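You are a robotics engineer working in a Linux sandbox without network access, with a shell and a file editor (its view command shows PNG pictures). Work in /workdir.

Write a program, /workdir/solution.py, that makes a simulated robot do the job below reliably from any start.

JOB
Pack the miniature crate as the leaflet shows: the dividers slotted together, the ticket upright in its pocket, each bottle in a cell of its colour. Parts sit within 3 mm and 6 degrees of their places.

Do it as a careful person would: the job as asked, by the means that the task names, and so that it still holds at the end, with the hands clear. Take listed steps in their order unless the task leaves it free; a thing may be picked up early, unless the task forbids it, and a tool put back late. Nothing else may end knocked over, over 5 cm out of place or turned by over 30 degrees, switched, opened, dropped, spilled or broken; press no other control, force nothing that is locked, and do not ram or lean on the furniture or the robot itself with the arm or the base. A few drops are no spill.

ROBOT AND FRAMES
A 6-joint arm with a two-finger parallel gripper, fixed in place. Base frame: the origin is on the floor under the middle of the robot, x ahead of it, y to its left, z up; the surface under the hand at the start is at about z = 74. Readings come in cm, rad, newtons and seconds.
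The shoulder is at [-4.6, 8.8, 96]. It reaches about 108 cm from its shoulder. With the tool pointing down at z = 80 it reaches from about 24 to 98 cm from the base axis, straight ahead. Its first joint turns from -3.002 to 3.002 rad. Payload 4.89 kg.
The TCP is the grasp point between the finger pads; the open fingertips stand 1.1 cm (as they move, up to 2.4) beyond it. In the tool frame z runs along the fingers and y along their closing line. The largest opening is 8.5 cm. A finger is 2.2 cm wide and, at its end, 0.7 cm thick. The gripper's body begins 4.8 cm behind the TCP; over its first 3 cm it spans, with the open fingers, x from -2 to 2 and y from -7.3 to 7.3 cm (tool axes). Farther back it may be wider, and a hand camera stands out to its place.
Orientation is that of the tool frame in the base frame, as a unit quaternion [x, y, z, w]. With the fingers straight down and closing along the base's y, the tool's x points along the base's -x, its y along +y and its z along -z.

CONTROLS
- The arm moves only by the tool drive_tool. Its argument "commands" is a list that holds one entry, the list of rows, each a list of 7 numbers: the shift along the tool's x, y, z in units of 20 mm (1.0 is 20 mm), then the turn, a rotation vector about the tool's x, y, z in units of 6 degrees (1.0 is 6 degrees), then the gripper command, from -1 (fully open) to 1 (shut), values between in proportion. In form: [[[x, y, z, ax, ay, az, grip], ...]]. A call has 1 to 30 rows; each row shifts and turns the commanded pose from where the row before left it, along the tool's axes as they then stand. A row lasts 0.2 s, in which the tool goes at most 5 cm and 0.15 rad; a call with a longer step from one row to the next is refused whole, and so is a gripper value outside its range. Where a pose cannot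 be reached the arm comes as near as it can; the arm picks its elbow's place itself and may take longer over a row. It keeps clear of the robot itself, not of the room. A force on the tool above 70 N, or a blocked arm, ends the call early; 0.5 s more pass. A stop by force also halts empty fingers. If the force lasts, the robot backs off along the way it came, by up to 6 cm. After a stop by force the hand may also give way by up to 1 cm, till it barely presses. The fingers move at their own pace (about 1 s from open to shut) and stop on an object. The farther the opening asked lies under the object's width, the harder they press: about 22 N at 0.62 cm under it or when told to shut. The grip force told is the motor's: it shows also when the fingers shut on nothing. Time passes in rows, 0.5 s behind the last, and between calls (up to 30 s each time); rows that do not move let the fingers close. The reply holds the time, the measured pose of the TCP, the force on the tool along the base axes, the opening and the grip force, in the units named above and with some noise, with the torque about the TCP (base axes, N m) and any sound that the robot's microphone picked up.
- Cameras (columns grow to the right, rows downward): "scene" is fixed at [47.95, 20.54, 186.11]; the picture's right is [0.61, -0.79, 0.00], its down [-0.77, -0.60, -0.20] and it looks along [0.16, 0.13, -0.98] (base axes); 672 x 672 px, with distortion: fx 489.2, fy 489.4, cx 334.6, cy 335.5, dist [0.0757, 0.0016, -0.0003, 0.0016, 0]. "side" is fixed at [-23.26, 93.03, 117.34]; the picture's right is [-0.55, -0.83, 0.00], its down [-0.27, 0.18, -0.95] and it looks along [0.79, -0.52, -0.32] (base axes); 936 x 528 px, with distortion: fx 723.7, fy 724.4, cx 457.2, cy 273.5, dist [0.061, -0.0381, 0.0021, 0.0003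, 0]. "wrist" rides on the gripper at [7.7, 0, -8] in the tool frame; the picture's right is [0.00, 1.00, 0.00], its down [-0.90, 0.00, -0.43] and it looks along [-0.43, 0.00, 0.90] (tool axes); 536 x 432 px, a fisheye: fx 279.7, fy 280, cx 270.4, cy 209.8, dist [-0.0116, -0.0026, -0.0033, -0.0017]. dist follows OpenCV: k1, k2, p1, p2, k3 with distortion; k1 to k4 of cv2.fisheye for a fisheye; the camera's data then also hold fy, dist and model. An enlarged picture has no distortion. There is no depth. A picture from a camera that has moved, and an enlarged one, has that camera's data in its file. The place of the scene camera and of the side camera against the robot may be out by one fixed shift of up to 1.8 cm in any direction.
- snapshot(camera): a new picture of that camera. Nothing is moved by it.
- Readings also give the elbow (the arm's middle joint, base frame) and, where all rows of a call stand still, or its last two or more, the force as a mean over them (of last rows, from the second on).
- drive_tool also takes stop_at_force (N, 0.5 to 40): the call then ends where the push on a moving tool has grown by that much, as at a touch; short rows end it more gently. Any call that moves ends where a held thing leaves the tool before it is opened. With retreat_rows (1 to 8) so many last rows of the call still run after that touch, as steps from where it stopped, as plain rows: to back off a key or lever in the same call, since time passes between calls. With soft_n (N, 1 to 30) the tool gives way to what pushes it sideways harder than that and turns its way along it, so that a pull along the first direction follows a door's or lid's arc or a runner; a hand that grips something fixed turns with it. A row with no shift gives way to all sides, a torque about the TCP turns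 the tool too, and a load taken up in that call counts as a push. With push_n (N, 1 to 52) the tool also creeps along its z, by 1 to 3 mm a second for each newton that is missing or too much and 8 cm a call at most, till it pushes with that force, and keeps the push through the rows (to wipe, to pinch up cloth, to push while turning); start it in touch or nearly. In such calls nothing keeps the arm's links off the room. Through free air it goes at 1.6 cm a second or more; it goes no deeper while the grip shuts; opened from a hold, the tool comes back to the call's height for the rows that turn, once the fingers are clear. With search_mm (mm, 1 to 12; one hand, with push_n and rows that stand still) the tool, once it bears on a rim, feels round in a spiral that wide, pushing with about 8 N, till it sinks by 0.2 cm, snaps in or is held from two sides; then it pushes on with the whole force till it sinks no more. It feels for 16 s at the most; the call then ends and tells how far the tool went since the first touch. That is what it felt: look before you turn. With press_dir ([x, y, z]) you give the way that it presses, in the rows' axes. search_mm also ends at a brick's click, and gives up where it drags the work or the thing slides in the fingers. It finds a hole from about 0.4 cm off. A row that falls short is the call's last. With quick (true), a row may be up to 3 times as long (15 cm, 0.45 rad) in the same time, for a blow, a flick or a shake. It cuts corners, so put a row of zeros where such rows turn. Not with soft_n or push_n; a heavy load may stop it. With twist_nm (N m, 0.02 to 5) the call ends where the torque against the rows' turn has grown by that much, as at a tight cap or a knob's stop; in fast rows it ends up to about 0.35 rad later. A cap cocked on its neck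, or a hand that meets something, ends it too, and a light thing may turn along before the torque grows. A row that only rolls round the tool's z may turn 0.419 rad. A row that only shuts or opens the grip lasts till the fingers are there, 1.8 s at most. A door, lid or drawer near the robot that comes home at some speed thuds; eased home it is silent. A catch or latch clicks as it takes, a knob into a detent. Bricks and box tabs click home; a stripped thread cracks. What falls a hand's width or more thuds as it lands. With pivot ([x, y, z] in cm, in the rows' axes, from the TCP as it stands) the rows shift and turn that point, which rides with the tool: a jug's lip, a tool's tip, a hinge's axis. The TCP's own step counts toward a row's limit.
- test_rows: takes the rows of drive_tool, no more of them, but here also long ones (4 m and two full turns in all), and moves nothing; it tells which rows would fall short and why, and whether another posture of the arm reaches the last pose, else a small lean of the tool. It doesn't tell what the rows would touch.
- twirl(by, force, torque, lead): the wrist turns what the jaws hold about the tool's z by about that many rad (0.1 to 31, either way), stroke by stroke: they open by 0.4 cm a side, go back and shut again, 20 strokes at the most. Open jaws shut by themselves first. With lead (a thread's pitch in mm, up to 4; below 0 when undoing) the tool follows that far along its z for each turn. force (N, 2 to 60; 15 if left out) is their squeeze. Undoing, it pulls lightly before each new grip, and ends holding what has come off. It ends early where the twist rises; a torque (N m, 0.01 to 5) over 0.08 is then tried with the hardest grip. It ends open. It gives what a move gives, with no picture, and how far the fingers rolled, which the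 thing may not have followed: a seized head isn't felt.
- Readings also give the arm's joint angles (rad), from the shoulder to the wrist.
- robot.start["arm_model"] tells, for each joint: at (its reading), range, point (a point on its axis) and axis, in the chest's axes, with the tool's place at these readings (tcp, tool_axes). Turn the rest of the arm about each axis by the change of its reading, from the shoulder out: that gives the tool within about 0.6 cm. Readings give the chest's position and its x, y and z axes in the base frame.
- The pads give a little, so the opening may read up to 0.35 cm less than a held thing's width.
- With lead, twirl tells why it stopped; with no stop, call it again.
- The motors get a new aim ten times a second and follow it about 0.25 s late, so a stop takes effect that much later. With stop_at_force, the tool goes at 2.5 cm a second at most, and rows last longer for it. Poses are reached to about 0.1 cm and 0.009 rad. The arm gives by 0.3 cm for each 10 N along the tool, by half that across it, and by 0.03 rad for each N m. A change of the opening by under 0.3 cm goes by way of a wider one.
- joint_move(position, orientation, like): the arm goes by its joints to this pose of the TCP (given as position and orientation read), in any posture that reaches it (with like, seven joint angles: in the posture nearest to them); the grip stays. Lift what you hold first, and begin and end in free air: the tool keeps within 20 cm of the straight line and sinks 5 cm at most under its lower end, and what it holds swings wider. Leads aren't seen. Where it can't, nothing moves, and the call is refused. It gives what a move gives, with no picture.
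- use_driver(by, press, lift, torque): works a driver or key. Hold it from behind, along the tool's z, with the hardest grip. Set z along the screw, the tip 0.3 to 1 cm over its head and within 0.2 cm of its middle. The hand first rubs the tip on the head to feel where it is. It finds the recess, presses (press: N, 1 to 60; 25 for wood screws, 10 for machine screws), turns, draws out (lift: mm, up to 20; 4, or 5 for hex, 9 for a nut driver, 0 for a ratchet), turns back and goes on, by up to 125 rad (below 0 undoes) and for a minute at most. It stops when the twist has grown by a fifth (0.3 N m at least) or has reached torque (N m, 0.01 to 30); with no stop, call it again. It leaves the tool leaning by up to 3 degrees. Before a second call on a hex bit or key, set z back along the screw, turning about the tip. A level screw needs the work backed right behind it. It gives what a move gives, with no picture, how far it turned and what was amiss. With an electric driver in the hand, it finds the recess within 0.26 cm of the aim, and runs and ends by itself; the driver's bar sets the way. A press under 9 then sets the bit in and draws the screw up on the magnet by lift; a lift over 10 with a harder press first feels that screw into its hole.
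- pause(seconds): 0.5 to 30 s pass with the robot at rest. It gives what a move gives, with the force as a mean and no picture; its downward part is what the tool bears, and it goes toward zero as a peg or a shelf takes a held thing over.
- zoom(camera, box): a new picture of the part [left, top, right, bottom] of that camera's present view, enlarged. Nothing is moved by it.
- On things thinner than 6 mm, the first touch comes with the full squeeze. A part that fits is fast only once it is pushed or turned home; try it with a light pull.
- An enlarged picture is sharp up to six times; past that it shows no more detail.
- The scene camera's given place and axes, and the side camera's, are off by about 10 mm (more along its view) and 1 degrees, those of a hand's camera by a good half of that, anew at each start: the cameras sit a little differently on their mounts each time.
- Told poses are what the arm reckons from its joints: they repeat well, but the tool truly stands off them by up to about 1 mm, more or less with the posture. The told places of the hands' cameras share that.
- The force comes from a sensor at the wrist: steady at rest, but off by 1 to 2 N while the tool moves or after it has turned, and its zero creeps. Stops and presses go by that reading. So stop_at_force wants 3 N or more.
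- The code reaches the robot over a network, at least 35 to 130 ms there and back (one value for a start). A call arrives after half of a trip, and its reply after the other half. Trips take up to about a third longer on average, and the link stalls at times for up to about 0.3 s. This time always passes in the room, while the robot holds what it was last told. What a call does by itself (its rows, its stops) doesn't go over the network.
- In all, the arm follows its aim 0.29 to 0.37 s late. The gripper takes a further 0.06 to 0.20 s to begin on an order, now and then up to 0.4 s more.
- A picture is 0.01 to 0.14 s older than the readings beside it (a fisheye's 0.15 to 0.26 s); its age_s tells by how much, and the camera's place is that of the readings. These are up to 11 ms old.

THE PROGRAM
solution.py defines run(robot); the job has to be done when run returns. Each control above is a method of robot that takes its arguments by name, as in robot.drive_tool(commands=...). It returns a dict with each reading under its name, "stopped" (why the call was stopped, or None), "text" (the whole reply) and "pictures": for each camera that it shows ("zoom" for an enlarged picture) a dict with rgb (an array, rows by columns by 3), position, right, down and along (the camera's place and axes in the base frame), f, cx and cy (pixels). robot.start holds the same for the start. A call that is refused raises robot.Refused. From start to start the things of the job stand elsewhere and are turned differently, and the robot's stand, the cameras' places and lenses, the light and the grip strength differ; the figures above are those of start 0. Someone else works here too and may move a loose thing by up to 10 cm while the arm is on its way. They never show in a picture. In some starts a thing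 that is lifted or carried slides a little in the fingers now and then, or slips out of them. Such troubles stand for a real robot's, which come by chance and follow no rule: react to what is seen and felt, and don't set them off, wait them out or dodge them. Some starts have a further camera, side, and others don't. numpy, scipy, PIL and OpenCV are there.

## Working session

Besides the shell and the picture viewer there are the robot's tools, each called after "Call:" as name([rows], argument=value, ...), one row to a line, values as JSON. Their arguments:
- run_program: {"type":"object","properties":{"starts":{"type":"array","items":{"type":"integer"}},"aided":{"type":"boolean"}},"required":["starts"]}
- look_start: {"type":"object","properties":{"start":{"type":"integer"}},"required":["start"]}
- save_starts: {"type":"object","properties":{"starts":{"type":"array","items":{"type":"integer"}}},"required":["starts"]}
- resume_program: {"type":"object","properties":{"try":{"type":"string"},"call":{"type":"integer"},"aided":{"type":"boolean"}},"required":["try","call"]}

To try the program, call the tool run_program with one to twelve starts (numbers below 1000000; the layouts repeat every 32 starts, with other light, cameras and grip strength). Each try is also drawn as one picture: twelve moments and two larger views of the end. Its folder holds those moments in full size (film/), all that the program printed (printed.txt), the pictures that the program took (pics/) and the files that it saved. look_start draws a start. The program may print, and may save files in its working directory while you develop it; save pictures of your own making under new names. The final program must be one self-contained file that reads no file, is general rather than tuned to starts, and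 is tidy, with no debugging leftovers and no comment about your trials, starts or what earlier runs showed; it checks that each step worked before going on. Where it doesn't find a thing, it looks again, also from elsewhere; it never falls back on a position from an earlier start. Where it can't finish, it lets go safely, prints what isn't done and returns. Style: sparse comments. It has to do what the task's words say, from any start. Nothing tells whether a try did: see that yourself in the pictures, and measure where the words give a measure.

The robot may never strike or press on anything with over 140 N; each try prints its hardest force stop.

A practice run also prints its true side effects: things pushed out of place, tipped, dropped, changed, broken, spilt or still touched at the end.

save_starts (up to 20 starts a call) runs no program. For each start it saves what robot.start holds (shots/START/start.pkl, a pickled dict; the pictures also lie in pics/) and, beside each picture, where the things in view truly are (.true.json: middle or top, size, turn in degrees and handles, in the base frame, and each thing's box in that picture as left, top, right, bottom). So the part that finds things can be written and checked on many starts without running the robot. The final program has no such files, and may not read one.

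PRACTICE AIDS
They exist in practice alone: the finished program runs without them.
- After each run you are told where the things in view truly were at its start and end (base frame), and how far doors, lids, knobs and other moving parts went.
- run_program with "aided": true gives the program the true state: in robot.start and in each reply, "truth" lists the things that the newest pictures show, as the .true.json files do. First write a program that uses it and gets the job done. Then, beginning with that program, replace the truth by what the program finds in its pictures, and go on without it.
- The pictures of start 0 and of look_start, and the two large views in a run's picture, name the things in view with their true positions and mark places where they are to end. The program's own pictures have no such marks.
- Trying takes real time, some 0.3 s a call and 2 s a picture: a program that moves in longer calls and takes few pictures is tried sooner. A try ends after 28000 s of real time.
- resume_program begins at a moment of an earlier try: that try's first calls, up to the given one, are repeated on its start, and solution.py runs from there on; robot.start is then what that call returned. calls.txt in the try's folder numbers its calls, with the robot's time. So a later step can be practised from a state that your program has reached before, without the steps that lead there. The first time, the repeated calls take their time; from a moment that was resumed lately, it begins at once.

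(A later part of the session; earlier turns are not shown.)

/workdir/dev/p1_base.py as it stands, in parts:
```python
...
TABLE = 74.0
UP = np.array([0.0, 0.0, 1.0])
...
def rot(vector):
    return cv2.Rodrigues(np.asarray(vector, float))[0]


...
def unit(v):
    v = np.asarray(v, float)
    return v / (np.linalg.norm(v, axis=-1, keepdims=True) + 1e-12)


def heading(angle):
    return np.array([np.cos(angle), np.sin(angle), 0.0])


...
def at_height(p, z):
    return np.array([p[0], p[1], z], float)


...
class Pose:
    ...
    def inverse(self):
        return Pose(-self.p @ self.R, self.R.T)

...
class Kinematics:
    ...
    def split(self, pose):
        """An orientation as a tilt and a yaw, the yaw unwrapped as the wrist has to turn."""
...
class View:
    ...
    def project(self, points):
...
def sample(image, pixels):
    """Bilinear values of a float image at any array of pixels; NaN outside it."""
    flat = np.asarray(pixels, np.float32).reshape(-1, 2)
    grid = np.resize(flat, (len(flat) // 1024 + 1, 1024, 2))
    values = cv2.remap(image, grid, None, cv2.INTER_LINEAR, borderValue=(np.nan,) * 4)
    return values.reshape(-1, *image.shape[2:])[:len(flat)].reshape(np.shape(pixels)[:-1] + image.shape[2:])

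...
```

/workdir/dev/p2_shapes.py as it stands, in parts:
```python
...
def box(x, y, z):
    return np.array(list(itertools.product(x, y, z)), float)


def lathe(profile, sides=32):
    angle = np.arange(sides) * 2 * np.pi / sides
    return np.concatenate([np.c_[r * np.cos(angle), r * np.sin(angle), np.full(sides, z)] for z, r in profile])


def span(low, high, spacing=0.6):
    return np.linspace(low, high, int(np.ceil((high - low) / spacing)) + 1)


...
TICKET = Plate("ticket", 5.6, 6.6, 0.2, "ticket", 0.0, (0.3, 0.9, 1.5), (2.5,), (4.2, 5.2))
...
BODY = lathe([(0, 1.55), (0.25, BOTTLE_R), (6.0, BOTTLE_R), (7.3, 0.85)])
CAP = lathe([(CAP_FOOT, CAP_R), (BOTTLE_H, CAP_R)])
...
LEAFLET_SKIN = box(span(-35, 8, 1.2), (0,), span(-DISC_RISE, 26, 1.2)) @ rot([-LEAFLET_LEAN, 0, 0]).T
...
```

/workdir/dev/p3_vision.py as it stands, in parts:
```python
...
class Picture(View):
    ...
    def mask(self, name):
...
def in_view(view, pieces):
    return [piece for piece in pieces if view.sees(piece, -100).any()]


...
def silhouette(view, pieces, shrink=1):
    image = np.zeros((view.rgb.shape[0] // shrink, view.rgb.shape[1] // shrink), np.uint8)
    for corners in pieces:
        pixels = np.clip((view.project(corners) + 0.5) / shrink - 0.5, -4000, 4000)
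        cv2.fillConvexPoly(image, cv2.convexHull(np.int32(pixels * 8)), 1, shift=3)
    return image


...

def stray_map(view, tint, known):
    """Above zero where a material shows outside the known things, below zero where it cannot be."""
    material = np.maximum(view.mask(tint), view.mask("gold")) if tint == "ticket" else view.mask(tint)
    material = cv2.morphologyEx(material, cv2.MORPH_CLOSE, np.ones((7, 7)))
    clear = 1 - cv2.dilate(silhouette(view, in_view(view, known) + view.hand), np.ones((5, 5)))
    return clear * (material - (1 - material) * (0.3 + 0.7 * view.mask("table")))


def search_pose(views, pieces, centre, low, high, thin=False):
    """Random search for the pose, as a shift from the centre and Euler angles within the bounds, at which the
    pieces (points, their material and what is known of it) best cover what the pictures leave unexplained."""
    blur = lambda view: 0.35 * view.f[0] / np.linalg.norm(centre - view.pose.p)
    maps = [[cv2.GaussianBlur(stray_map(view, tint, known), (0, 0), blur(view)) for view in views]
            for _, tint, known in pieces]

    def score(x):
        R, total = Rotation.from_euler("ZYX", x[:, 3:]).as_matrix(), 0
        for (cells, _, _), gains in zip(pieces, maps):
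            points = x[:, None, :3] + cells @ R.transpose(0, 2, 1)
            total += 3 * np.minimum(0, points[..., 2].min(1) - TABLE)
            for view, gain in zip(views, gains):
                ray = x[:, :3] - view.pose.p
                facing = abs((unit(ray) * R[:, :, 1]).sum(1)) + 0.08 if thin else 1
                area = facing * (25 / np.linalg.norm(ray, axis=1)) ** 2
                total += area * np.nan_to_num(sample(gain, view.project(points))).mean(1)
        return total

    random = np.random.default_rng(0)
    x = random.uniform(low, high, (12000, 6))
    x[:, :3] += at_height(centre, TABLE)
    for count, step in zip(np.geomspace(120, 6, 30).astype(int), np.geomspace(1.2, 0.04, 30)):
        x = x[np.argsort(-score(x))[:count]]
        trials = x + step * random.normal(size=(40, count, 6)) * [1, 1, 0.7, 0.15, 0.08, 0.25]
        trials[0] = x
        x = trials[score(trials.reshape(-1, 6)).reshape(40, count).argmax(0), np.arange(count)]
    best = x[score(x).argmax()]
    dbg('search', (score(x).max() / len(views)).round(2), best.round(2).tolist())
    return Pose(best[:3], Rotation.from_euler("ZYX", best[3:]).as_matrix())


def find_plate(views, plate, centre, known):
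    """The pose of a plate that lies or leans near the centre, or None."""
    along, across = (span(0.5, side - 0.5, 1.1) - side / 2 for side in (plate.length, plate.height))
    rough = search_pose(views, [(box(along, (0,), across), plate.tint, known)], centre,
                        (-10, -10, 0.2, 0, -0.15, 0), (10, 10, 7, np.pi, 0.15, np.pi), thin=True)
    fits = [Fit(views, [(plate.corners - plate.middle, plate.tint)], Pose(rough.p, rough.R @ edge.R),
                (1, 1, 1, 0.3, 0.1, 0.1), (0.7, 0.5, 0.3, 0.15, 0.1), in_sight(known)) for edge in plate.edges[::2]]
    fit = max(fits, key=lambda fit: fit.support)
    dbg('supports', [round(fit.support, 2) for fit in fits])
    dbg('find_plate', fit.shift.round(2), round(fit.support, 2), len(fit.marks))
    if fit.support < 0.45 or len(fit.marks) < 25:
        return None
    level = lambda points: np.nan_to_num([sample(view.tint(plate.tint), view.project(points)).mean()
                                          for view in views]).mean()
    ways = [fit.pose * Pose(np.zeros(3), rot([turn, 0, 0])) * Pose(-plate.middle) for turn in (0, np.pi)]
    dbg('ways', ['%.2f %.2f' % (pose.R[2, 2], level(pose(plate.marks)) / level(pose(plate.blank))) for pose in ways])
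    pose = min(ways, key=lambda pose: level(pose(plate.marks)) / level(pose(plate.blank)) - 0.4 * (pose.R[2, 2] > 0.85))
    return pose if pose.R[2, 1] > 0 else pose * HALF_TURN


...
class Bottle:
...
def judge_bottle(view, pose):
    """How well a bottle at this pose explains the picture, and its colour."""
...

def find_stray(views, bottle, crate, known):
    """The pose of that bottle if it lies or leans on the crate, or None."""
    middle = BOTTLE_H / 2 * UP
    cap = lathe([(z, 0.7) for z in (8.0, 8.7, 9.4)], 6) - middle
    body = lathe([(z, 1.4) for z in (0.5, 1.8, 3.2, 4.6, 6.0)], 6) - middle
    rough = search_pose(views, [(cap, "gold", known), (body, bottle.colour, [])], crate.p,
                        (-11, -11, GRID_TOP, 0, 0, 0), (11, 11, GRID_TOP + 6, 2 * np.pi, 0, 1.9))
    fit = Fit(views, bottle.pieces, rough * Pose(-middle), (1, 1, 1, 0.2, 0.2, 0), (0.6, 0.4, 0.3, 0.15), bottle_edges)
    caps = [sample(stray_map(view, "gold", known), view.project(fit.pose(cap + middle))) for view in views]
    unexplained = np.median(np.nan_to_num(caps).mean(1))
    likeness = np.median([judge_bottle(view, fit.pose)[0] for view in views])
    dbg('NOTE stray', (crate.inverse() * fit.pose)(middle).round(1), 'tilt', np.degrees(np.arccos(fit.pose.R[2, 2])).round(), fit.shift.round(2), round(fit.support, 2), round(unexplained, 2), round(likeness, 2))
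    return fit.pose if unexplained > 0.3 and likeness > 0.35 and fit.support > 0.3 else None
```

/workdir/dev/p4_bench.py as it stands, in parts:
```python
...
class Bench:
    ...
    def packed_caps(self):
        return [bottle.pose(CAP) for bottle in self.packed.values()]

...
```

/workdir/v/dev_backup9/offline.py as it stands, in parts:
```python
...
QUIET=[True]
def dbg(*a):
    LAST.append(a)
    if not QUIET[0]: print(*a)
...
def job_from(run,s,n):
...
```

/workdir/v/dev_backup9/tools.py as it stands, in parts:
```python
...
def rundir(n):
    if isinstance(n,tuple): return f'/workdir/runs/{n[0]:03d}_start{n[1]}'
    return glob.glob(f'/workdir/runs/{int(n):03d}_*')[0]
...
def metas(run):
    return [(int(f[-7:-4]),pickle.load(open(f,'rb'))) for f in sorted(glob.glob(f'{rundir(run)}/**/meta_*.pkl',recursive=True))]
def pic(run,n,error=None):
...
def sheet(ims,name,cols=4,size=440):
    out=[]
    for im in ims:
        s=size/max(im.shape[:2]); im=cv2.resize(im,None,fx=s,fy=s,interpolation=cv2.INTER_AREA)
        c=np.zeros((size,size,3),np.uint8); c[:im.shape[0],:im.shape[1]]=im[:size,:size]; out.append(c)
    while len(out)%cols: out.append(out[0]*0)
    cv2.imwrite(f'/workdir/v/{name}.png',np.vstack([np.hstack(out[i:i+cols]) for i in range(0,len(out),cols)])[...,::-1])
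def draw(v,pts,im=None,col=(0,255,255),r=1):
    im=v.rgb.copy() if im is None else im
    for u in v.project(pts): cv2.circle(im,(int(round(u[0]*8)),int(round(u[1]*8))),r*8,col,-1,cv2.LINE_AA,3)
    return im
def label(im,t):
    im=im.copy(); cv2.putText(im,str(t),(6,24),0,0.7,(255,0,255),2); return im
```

```bash
cd /workdir; for s in 142 143 162 163 165; do echo == $s; grep -E "^(NOTE|MISHAP)" runs/044_start$s/log.txt | tail -16 | cut -c1-150; done; cd dev; cat > t_last.py <<'E'
from tools import *
run=int(sys.argv[1]); ims=[]
for s in map(int,sys.argv[2:]):
    ms=[(n,m) for n,m in metas((run,s)) if m['tag'] in ('stray','fallen') and m['name']=='wrist']
    for n,m in ms[-3:]: ims.append(label(pic((run,s),n).rgb,f'{s} {n}'))
sheet(ims,'last',3,330)
E
python3 t_last.py 44 142 143 162 163 165
```

```text
== 142
NOTE found long divider [-3.1  8.   4.3] slope 46.0 roll 0.0
NOTE hook
NOTE regrip -0.02
NOTE INJECT long divider 0 0 call 94
MISHAP injected call 95
NOTE found long divider [-0.   6.   3.6] slope 90.0 roll 0.0
NOTE INJECT white bottle 1.0 0.35 call 293
MISHAP injected call 294
NOTE stray [-4.  14.5 16.5] tilt 51.0 [ 0.16 -0.42 -0.33 -0.01  0.07  0.  ] 0.34 0.0 0.0
NOTE strays False 0
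NOTE stand up 38.0 5.2 roll 0.0
NOTE INJECT blue bottle 0.93 0.35 call 351
MISHAP injected call 352
NOTE stray [1.6 0.4 7.4] tilt 97.0 [ 0.18 -1.21  0.07 -0.    0.02  0.  ] 0.57 0.58 0.45
NOTE strays True 0
NOTE stand up 29.999999999999996 4.2 roll 0.25
== 143
NOTE regrip 0.06
NOTE INJECT red bottle 0.93 0.35 call 372
MISHAP injected call 373
NOTE stray [ 0.1  1.4 15. ] tilt 155.0 [-0.07  0.83 -0.7   0.08  0.01  0.  ] 0.35 0.83 0.26
NOTE strays False 0
MISHAP the red bottle does not enter its cell call 412
MISHAP the red bottle does not enter its cell call 425
MISHAP the red bottle does not enter its cell call 438
MISHAP it slipped out of the fingers call 450
NOTE stray [ 0.3  0.8 14.6] tilt 140.0 [-0.39  0.79 -0.6   0.04  0.07  0.  ] 0.28 0.75 0.32
NOTE strays False 0
MISHAP the red bottle does not enter its cell call 489
MISHAP the red bottle does not enter its cell call 502
MISHAP the red bottle does not enter its cell call 515
MISHAP the red bottle does not enter its cell call 528
MISHAP the red bottle does not enter its cell call 541
== 162
NOTE stray [ 1.1 -5.4 12.6] tilt 107.0 [ 0.27 -0.73 -0.03 -0.09 -0.03  0.  ] 0.35 1.0 0.47
NOTE strays True 0
NOTE stand up 45.0 5.2 roll 0.0
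MISHAP the fingers missed the blue bottle call 498
NOTE stray [ 0.9 -5.9 13.6] tilt 123.0 [-0.08  0.24 -0.09  0.02  0.    0.  ] 0.33 1.0 0.49
NOTE strays True 0
NOTE stand up 45.0 5.2 roll 0.0
MISHAP the fingers missed the blue bottle call 511
NOTE stray [ 1.1 -5.4 12.7] tilt 108.0 [ 0.07 -0.59 -0.08 -0.07 -0.01  0.  ] 0.35 1.0 0.5
NOTE strays True 0
NOTE stand up 45.0 5.2 roll 0.0
MISHAP the fingers missed the blue bottle call 524
NOTE stray [ 1.1 -5.5 12.7] tilt 109.0 [ 0.36 -0.99  0.12 -0.1  -0.04  0.  ] 0.37 1.0 0.45
NOTE strays True 0
NOTE stand up 45.0 5.2 roll 0.0
MISHAP the fingers missed the blue bottle call 537
== 163
NOTE found ticket [ 26.3 -15.8   2.6] slope -0.0 roll 0.94
MISHAP the fallen ticket cannot be taken call 260
NOTE found ticket [ 26.3 -15.8   2.7] slope 0.0 roll 0.93
MISHAP the fallen ticket cannot be taken call 270
NOTE found ticket [ 26.2 -15.8   2.7] slope 0.0 roll 0.93
MISHAP the fallen ticket cannot be taken call 280
NOTE found ticket [ 26.3 -15.8   2.7] slope 0.0 roll 0.93
MISHAP the fallen ticket cannot be taken call 290
NOTE found ticket [ 26.3 -15.8   2.7] slope -0.0 roll 0.94
MISHAP the fallen ticket cannot be taken call 300
NOTE found ticket [ 26.2 -15.8   2.7] slope 0.0 roll 0.93
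MISHAP the fallen ticket cannot be taken call 310
NOTE found ticket [ 26.3 -15.8   2.7] slope 0.0 roll 0.93
MISHAP the fallen ticket cannot be taken call 320
NOTE found ticket [ 26.2 -15.8   2.7] slope 0.0 roll 0.93
MISHAP the fallen ticket cannot be taken call 330
== 165
NOTE INJECT blue bottle 0.93 0.35 call 381
MISHAP injected call 382
NOTE stray [-0.3  2.4 13.1] tilt 127.0 [-0.34 -0.72 -0.07 -0.08  0.03  0.  ] 0.3 0.66 0.35
NOTE strays False 0
MISHAP the white bottle does not enter its cell call 411
MISHAP the white bottle does not enter its cell call 424
MISHAP it slipped out of the fingers call 436
NOTE stray [ 0.7  3.1 13.8] tilt 141.0 [ 0.37  0.83 -0.18  0.09 -0.05  0.  ] 0.32 0.83 0.25
NOTE strays False 0
MISHAP the white bottle does not enter its cell call 451
MISHAP the white bottle does not enter its cell call 464
MISHAP the white bottle does not enter its cell call 477
MISHAP the white bottle does not enter its cell call 490
MISHAP the white bottle does not enter its cell call 503
MISHAP the white bottle does not enter its cell call 516
MISHAP the white bottle does not enter its cell call 529
```

View /workdir/v/last.png

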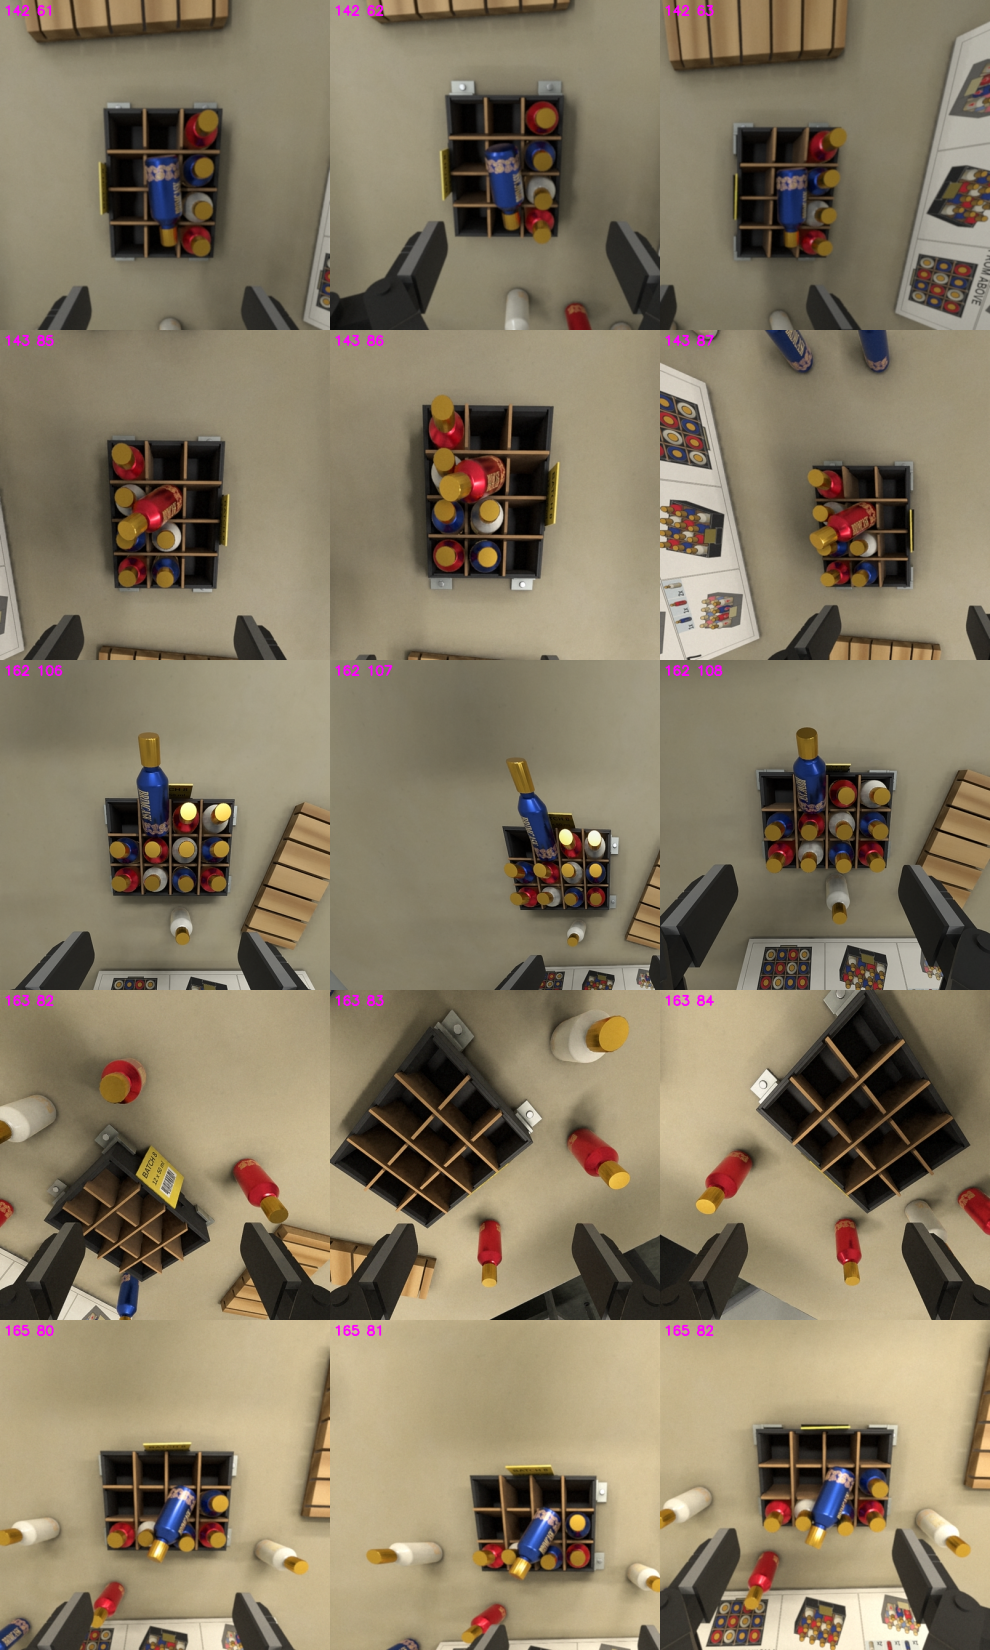

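```bash
cd /workdir/dev; sed -n '/def strokes/,/def fingertip_way/p' p5_job.py; grep -n "search_pose" p*.py
```

```text
    def strokes(self, plate, pose):
        """Pushes of the shut fingertips against an edge of the plate or on its face, the shortest first:
        where they start, the stroke, whether it is on the face, and where the plate should end."""
        lowest, middle = pose(plate.corners)[:, 2].min(), pose(plate.middle)
        flat = flat_pose(plate, at_height(middle, lowest + 0.2), bearing(pose.R[:, 2]))
        sides = [side * plate.length / 2 * pose.R[:, 0] for side in (1, -1)]
        sides += [side * plate.height / 2 * pose.R[:, 2] for side in (1, -1) if pose.R[2, 1] > 0.8]
        drags = [heading(pose.yaw + turn) for turn in np.arange(16) * np.pi / 8 if pose.R[2, 1] > 0.96]
        below = 0.14 * plate.height * pose.R[:, 2] * np.sign(pose.R[2, 2]) * (pose.R[2, 1] <= 0.8)
        for length in (2, 3.3, 4.3, 5.4, 8, 12, 16):
            for side in sides:
                way, edge = -unit(at_height(side, 0)), middle + side - below
                spot = at_height(edge - 1.9 * way, max(lowest + 0.5, edge[2] - 0.7))
                yield spot, (length + 0.7) * way, False, (flat if side[2] > 0.3 else pose).shifted(length * way)
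            for way in sorted(drags, key=lambda way: way @ (pose.p - self.kin.foot)):
                if way @ pose.R[:, 1] > -0.02:
                    yield middle + 0.6 * UP, 1.6 * length * way, True, flat.shifted(length * way)

    def fingertip_way(self, spot, stroke, yaw, obstacles):
p3_vision.py:337:def search_pose(views, pieces, centre, low, high, thin=False):
p3_vision.py:372:    rough = search_pose(views, [(box(along, (0,), across), plate.tint, known)], centre,
p3_vision.py:480:    rough = search_pose(views, [(cap, "gold", known), (body, bottle.colour, [])], crate.p,
```

```bash
cd /workdir/dev; python3 - <<'E'
s=open('p5_job.py').read()
old=s[s.index('        sides = [side * plate.length / 2 * pose.R[:, 0]'):s.index('        for length in (2, 3.3')]
new='''        halves = plate.length / 2 * pose.R[:, 0], plate.height / 2 * pose.R[:, 2]
        level, rising = sorted(halves, key=lambda half: abs(unit(half)[2]))
        sides = [level, -level] + [rising, -rising] * int(pose.R[2, 1] > 0.8)
        drags = [heading(pose.yaw + turn) for turn in np.arange(16) * np.pi / 8 if pose.R[2, 1] > 0.96]
        below = 0.28 * rising * np.sign(rising[2]) * (pose.R[2, 1] <= 0.8)
'''
open('p5_job.py','w').write(s.replace(old,new))
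s=open('p3_vision.py').read()
old=s[s.index('def stray_map'):s.index('    fits = [Fit(views, [(plate.corners - plate.middle')]
new='''def stray_map(view, tint, known):
    """Above zero where a material shows outside the known things, below zero where it cannot be."""
    material = np.maximum(view.mask(tint), view.mask("gold")) if tint == "ticket" else view.mask(tint)
    material = cv2.morphologyEx(material, cv2.MORPH_CLOSE, np.ones((7, 7)))
    clear = 1 - cv2.dilate(silhouette(view, in_view(view, known) + view.hand), np.ones((5, 5)))
    return clear * (material - (1 - material) * (0.3 + 0.7 * view.mask("table")))


def stray_maps(views, tint, known, centre):
    blur = lambda view: 0.35 * view.f[0] / np.linalg.norm(centre - view.pose.p)
    return [(view, cv2.GaussianBlur(stray_map(view, tint, known), (0, 0), blur(view))) for view in views]


def search_plate(views, plate, centre, known):
    """Random search for the pose of the plate's middle at which it best covers what the pictures leave unexplained."""
    along, across = (span(0.5, side - 0.5, 1.1) - side / 2 for side in (plate.length, plate.height))
    cells, maps = box(along, (0,), across), stray_maps(views, plate.tint, known, centre)

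    def score(x):
        R = Rotation.from_euler("ZYX", x[:, 3:]).as_matrix()
        points = x[:, None, :3] + cells @ R.transpose(0, 2, 1)
        total = 3 * np.minimum(0, points[..., 2].min(1) - TABLE)
        for view, gain in maps:
            ray = x[:, :3] - view.pose.p
            area = (abs((unit(ray) * R[:, :, 1]).sum(1)) + 0.08) * (25 / np.linalg.norm(ray, axis=1)) ** 2
            total += area * np.nan_to_num(sample(gain, view.project(points))).mean(1)
        return total

    random = np.random.default_rng(0)
    x = random.uniform((-10, -10, 0.2, 0, -0.15, 0), (10, 10, 7, np.pi, 0.15, np.pi), (12000, 6))
    x[:, :3] += at_height(centre, TABLE)
    for count, step in zip(np.geomspace(120, 6, 30).astype(int), np.geomspace(1.2, 0.04, 30)):
        x = x[np.argsort(-score(x))[:count]]
        trials = x + step * random.normal(size=(40, count, 6)) * [1, 1, 0.7, 0.15, 0.08, 0.25]
        trials[0] = x
        x = trials[score(trials.reshape(-1, 6)).reshape(40, count).argmax(0), np.arange(count)]
    best = x[score(x).argmax()]
    dbg('search', (score(x).max() / len(views)).round(2), best.round(2).tolist())
    return Pose(best[:3], Rotation.from_euler("ZYX", best[3:]).as_matrix())


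def find_plate(views, plate, centre, known):
    """The pose of a plate that lies or leans near the centre, or None."""
    rough = search_plate(views, plate, centre, known)
'''
s=s.replace(old,new)
old=s[s.index('def find_stray'):]
new='''def find_stray(views, bottle, crate, known):
    """The pose of that bottle if it lies or leans on the crate, found from a cap that no known thing explains."""
    gain = lambda maps, points: sum(np.nan_to_num(sample(image, view.project(points))) for view, image in maps)
    gold, paint = stray_maps(views, "gold", known, crate.p), stray_maps(views, bottle.colour, [], crate.p)
    grid = crate(box(span(-14, 14, 0.4), span(-13, 13, 0.4), span(3, 17, 0.4)))
    strength = gain(gold, grid)
    if strength.max() < 0.4 * len(views):
        return None
    spots = grid[strength > 0.8 * strength.max()]
    cap = spots[np.linalg.norm(spots - grid[strength.argmax()], axis=1) < 2.5].mean(0)
    trials = [Pose(cap, rot(yaw * UP) @ rot([0, tilt, 0])) * Pose(-CAP.mean(0))
              for yaw in np.arange(36) * np.pi / 18 for tilt in span(0.05, 2.0, 0.15)]
    body = lathe([(z, 1.6) for z in span(0.3, 6, 1.2)], 8)
    rough = max(trials, key=lambda pose: gain(paint, pose(body)).mean())
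    fit = Fit(views, bottle.pieces, rough, (1, 1, 1, 0.2, 0.2, 0), (0.8, 0.6, 0.4, 0.3, 0.15), bottle_edges)
    likeness = np.median([judge_bottle(view, fit.pose)[0] for view in views])
    dbg('NOTE stray', (crate.inverse() * fit.pose)([0, 0, 4.9]).round(1), 'tilt', np.degrees(np.arccos(fit.pose.R[2, 2])).round(), fit.shift.round(2), round(fit.support, 2), round(strength.max() / len(views), 2), round(likeness, 2))
    return fit.pose if likeness > 0.3 and fit.support > 0.3 else None
'''
s=s.replace(old,new)
open('p3_vision.py','w').write(s)
E
cat > t_stray2.py <<'E'
from offline import *
import sys,tools,re
QUIET[0]=False
keep=[]
F=Fit
class Fit(F):
    def __init__(s,*a,**k): F.__init__(s,*a,**k); keep.append(s)
tools.Fit=Fit
ims=[]
for run,s in [(43,s) for s in (135,136,137,138,140)]+[(44,s) for s in (142,143,160,161,162,164,165)]:
    ms=[(n,m) for n,m in metas((run,s)) if m['tag']=='stray' and m['name']=='wrist']
    log=open(rundir((run,s))+'/log.txt').read().split('\n')
    done=0
    while ms and done<3:
        g=ms[:3]; ms=[x for x in ms[3:]]
        if len(g)<3 or g[2][0]-g[0][0]!=2: continue
        done+=1
        job=job_from(run,s,g[-1][0])
        views=[pic((run,s),n) for n,_ in g]
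        i=[k for k,l in enumerate(log) if l.startswith(f'  pic {g[0][0]} ')][0]
        col=[re.search(r'(red|blue|white)',l).group(1) for l in log[:i] if re.search(r'(INJECT|truth round) (red|blue|white)',l)][-1]
        truth=[t for t in (g[-1][1]['truth'] or []) if 'miniature' in t['name']] if isinstance(g[-1][1]['truth'],list) else [t for t in g[-1][1]['truth']['things'] if 'miniature' in t['name']]
        odd=[(t['name'][6:9],job.crate.inverse()(t['centre']).round(1).tolist(),t['tilt']) for t in truth if t['centre'][2]>79.8]
        ticket=job.parts[-1]
        known=[ticket.pose(TICKET.corners)]+job.packed_caps()+[job.leaflet(LEAFLET_SKIN)]
        keep.clear(); t=time.time()
        print('--',run,s,g[0][0],col,odd)
        p=find_stray(views,Bottle(col,None),job.crate,known)
        print('     ',p is not None,round(time.time()-t,1))
        if keep and (odd or p): ims.append(label(draw(views[0],keep[-1].pose(np.r_[BODY,CAP])),f'{s} {g[0][0]} {p is not None}'))
sheet(ims,'stray',6,300)
E
python3 t_stray2.py
```

```text
-- 43 135 49 blue []
NOTE stray [ 7.4 16.  10.1] tilt 115.0 [ 0.69  1.21 -0.07  0.11  0.    0.  ] 0.24 1.0 0.0
      False 0.4
-- 43 135 66 red [('red', [6.5, -5.6, 7.3], 102)]
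NOTE stray [ 6.6 -5.7  7.2] tilt 79.0 [-4.89 -1.89  1.86 -0.21  0.56  0.  ] 0.47 0.66 0.58
      True 0.4
-- 43 136 61 white [('whi', [4.1, 4.2, 8.3], 64)]
NOTE stray [4.2 4.2 8.2] tilt 64.0 [-1.62  0.65  0.29  0.07  0.17  0.  ] 0.8 1.0 0.82
      True 0.4
-- 43 136 81 white [('whi', [2.3, -4.2, 7.9], 96)]
NOTE stray [ 2.4 -4.3  7.8] tilt 96.0 [-5.04  0.6   1.06  0.07  0.58  0.  ] 0.65 1.0 0.8
      True 0.4
-- 43 137 56 blue [('blu', [-3.9, 4.6, 9.8], 33)]
NOTE stray [ 4.6 15.4  9.7] tilt 107.0 [ 1.6  -0.22  0.15 -0.03 -0.14  0.  ] 0.33 1.0 0.0
      False 0.4
-- 43 137 80 blue []
NOTE stray [  1.4 -13.6   4.8] tilt 5.0 [ 0.6   0.03 -1.57  0.01 -0.12  0.  ] 0.69 1.0 0.79
      True 0.4
-- 43 138 48 red []
NOTE stray [  9.3 -17.3  10.1] tilt 107.0 [ 1.94 -4.59  0.39 -0.43  0.04  0.  ] 0.41 1.0 0.0
      False 0.4
-- 43 138 56 blue []
NOTE stray [  9.9 -17.1   9.8] tilt 105.0 [ 2.11 -5.74  0.99 -0.58  0.03  0.  ] 0.45 1.0 0.0
      False 0.4
-- 43 138 65 blue []
NOTE stray [ 10.2 -16.8  10. ] tilt 108.0 [ 3.8  -1.95 -0.04 -0.18 -0.1   0.  ] 0.36 0.98 0.22
      False 0.4
-- 43 140 72 blue []
      False 0.2
-- 43 140 81 white []
      False 0.2
-- 44 142 50 white []
NOTE stray [13.6 14.5  9.6] tilt 105.0 [ 0.07  0.16 -0.32  0.03 -0.17  0.  ] 0.28 1.0 0.0
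      False 0.4
-- 44 142 61 blue [('blu', [1.4, 0.2, 7.9], 100)]
NOTE stray [3.3 0.3 4.9] tilt 47.0 [-0.15 -0.42  0.33 -0.08  0.02  0.  ] 0.26 0.99 0.45
      False 0.4
-- 44 143 61 red [('red', [0.8, 1.4, 9.3], 32)]
NOTE stray [0.8 1.4 9.3] tilt 31.0 [-0.81 -0.13  0.8  -0.04  0.05  0.  ] 0.78 0.99 0.65
      True 0.4
-- 44 143 85 red [('red', [0.8, 1.3, 9.2], 32)]
NOTE stray [0.8 1.4 9.1] tilt 32.0 [-0.77 -0.23  0.75 -0.06  0.06  0.  ] 0.81 0.99 0.69
      True 0.4
-- 44 160 60 red []
NOTE stray [ 10.5 -16.6   9.5] tilt 104.0 [ 1.8  -4.13  0.46 -0.43 -0.01  0.  ] 0.44 1.0 0.0
      False 0.4
-- 44 160 81 red []
      False 0.2
-- 44 161 55 white []
      False 0.2
-- 44 161 72 white []
      False 0.2
-- 44 162 59 white []
NOTE stray [ 10.4 -16.6   8.6] tilt 98.0 [ 1.04  1.96 -0.07  0.26 -0.13  0.  ] 0.26 1.0 0.0
      False 0.4
-- 44 162 82 blue []
NOTE stray [ 1.9 -7.   8.4] tilt 31.0 [-0.91 -0.38  0.45 -0.02  0.05  0.  ] 0.56 1.0 0.79
      True 0.4
-- 44 162 85 blue []
NOTE stray [ 1.9 -7.1  8.2] tilt 30.0 [-0.69 -0.38  0.37 -0.03  0.02  0.  ] 0.53 1.0 0.77
      True 0.4
-- 44 164 60 red [('red', [2.2, 1.6, 9.8], 35)]
NOTE stray [2.2 1.6 9.8] tilt 34.0 [ 0.32 -0.14  0.06 -0.06 -0.2   0.  ] 0.83 0.98 0.7
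      True 0.4
-- 44 164 74 blue []
      False 0.2
-- 44 165 71 blue []
NOTE stray [-0.3  3.   8.1] tilt 39.0 [-0.71  0.38  0.27  0.08  0.02  0.  ] 0.42 0.93 0.56
      True 0.4
-- 44 165 80 white []
NOTE stray [2.  4.6 6.2] tilt 18.0 [ 1.62 -0.73 -0.32 -0.07 -0.19  0.  ] 0.22 1.0 0.15
      False 0.4
```

View /workdir/v/stray.png

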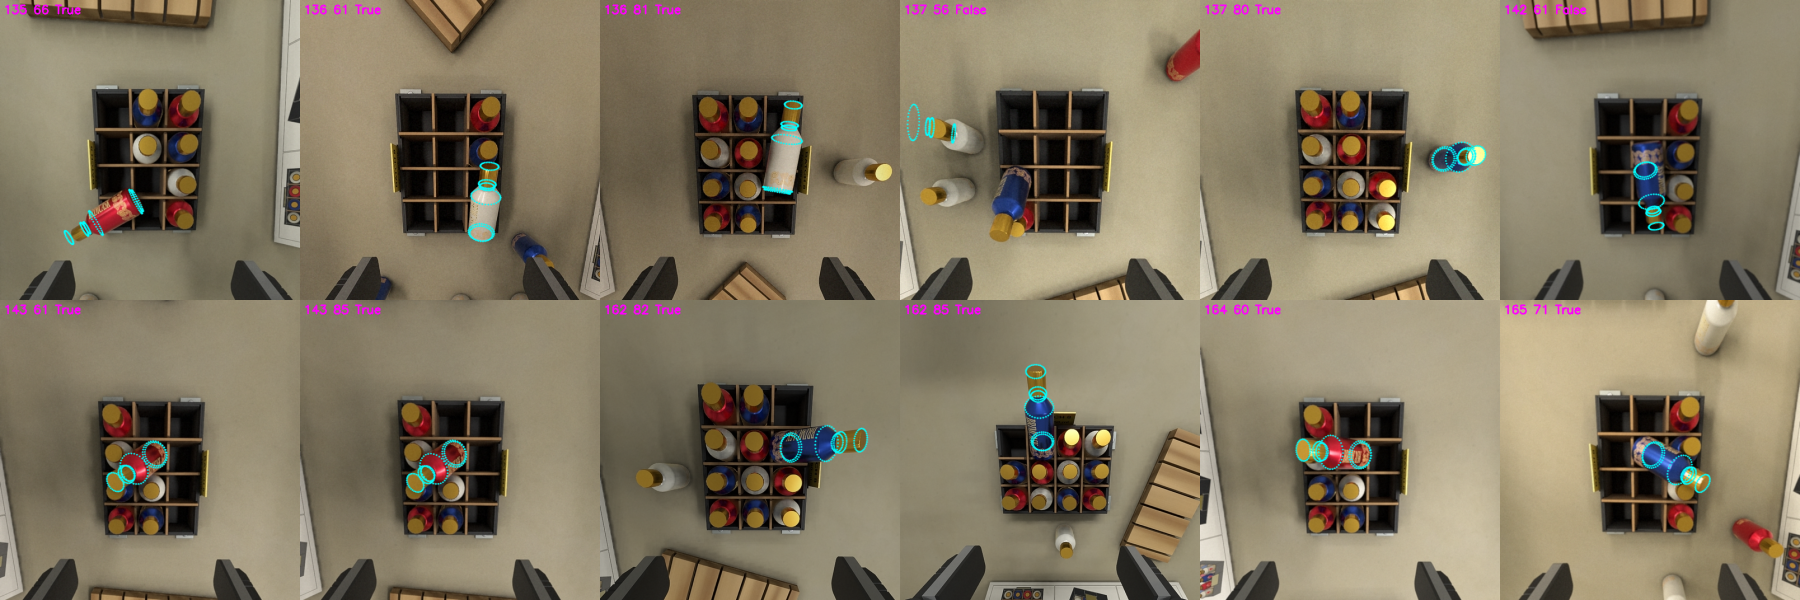

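```bash
cd /workdir/dev; python3 - <<'E'
s=open('p3_vision.py').read()
old=s[s.index('def find_stray'):]
new='''def find_stray(views, bottle, crate, known):
    """The pose of that bottle if it lies or leans on the crate, found from a cap that no known thing explains."""
    gain = lambda maps, points: np.nan_to_num([sample(image, view.project(points)) for view, image in maps]).mean(0)
    gold, paint = stray_maps(views, "gold", known, crate.p), stray_maps(views, bottle.colour, [], crate.p)
    grid = crate(box(span(-14, 14, 0.4), span(-13, 13, 0.4), span(3, 17, 0.4)))
    strength, body = gain(gold, grid), lathe([(z, 1.6) for z in span(0.3, 6, 1.2)], 8)
    best = (0.17, None)
    for _ in range(3):
        if strength.max() < 0.4:
            break
        near = np.linalg.norm(grid - grid[strength.argmax()], axis=1) < 3
        cap = grid[near & (strength > 0.8 * strength.max())].mean(0)
        strength[near] = 0
        for tilt in span(0.1, 1.9, 0.3):
            trials = [Pose(cap, rot(yaw * UP) @ rot([0, tilt, 0])) * Pose(-CAP.mean(0)) for yaw in span(0, 6.2, 0.15)]
            rough = max(trials, key=lambda pose: gain(paint, pose(body)).mean())
            fit = Fit(views, bottle.pieces, rough, (1, 1, 1, 0.2, 0.2, 0), (0.8, 0.6, 0.4, 0.3, 0.15), bottle_edges)
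            score = fit.support * np.median([judge_bottle(view, fit.pose)[0] for view in views])
            best = max(best, (score, fit.pose), key=lambda option: option[0])
    dbg('NOTE stray', round(best[0], 2), *([(crate.inverse() * best[1])([0, 0, 4.9]).round(1), 'tilt', np.degrees(np.arccos(best[1].R[2, 2])).round()] if best[1] else []))
    return best[1]
'''
s=s.replace(old,new)
open('p3_vision.py','w').write(s)
s=open('t_stray2.py').read()
s=s.replace("if keep and (odd or p): ims.append(label(draw(views[0],keep[-1].pose(np.r_[BODY,CAP]))","if (odd or p): ims.append(label(draw(views[0],(p or Pose([0,0,74]))(np.r_[BODY,CAP]))")
open('t_stray2.py','w').write(s)
E
python3 t_stray2.py | paste - - -
```

```text
-- 43 135 49 blue []	NOTE stray 0.8 [ 8.7 12.6  4.9] tilt 2.0	      True 2.6
-- 43 135 66 red [('red', [6.5, -5.6, 7.3], 102)]	NOTE stray 0.36 [ 6.6 -5.7  7.1] tilt 102.0	      True 2.7
-- 43 136 61 white [('whi', [4.1, 4.2, 8.3], 64)]	NOTE stray 0.71 [4.2 4.2 8.2] tilt 65.0	      True 2.7
-- 43 136 81 white [('whi', [2.3, -4.2, 7.9], 96)]	NOTE stray 0.52 [ 2.4 -4.3  7.8] tilt 97.0	      True 2.9
-- 43 137 56 blue [('blu', [-3.9, 4.6, 9.8], 33)]	NOTE stray 0.73 [ 3.8 11.9  4.9] tilt 1.0	      True 2.8
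-- 43 137 80 blue []	NOTE stray 0.59 [  1.4 -13.6   4.8] tilt 5.0	      True 2.0
-- 43 138 48 red []	NOTE stray 0.67 [-6.4  4.   5.3] tilt 2.0	      True 2.9
-- 43 138 56 blue []	NOTE stray 0.48 [  8.2 -14.2   4.9] tilt 3.0	      True 2.9
-- 43 138 65 blue []	NOTE stray 0.44 [  8.2 -14.2   4.8] tilt 3.0	      True 2.1
-- 43 140 72 blue []	NOTE stray 0.17	      False 0.2
-- 43 140 81 white []	NOTE stray 0.17	      False 0.2
-- 44 142 50 white []	NOTE stray 0.71 [-14.9  12.8   1.7] tilt 91.0	      True 3.0
-- 44 142 61 blue [('blu', [1.4, 0.2, 7.9], 100)]	NOTE stray 0.24 [1.9 0.3 7.9] tilt 88.0	      True 2.9
-- 44 143 61 red [('red', [0.8, 1.4, 9.3], 32)]	NOTE stray 0.56 [0.8 1.4 9.3] tilt 31.0	      True 3.0
-- 44 143 85 red [('red', [0.8, 1.3, 9.2], 32)]	NOTE stray 0.56 [0.8 1.4 9.1] tilt 32.0	      True 3.0
-- 44 160 60 red []	NOTE stray 0.41 [-7.8 15.2  4.7] tilt 6.0	      True 3.0
-- 44 160 81 red []	NOTE stray 0.17	      False 0.2
-- 44 161 55 white []	NOTE stray 0.17	      False 0.2
-- 44 161 72 white []	NOTE stray 0.17	      False 0.2
-- 44 162 59 white []	NOTE stray 0.69 [-1.7 11.8  4.8] tilt 1.0	      True 3.0
-- 44 162 82 blue []	NOTE stray 0.61 [-1.7 11.9  4.8] tilt 2.0	      True 3.0
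-- 44 162 85 blue []	NOTE stray 0.64 [-1.7 11.9  4.8] tilt 2.0	      True 3.2
-- 44 164 60 red [('red', [2.2, 1.6, 9.8], 35)]	NOTE stray 0.6 [2.3 1.6 9.8] tilt 34.0	      True 3.2
-- 44 164 74 blue []	NOTE stray 0.17	      False 0.2
-- 44 165 71 blue []	NOTE stray 0.35 [-0.5  2.4  8.8] tilt 54.0	      True 3.1
-- 44 165 80 white []	NOTE stray 0.34 [-0.5  2.6  8.6] tilt 61.0	      True 3.1
```

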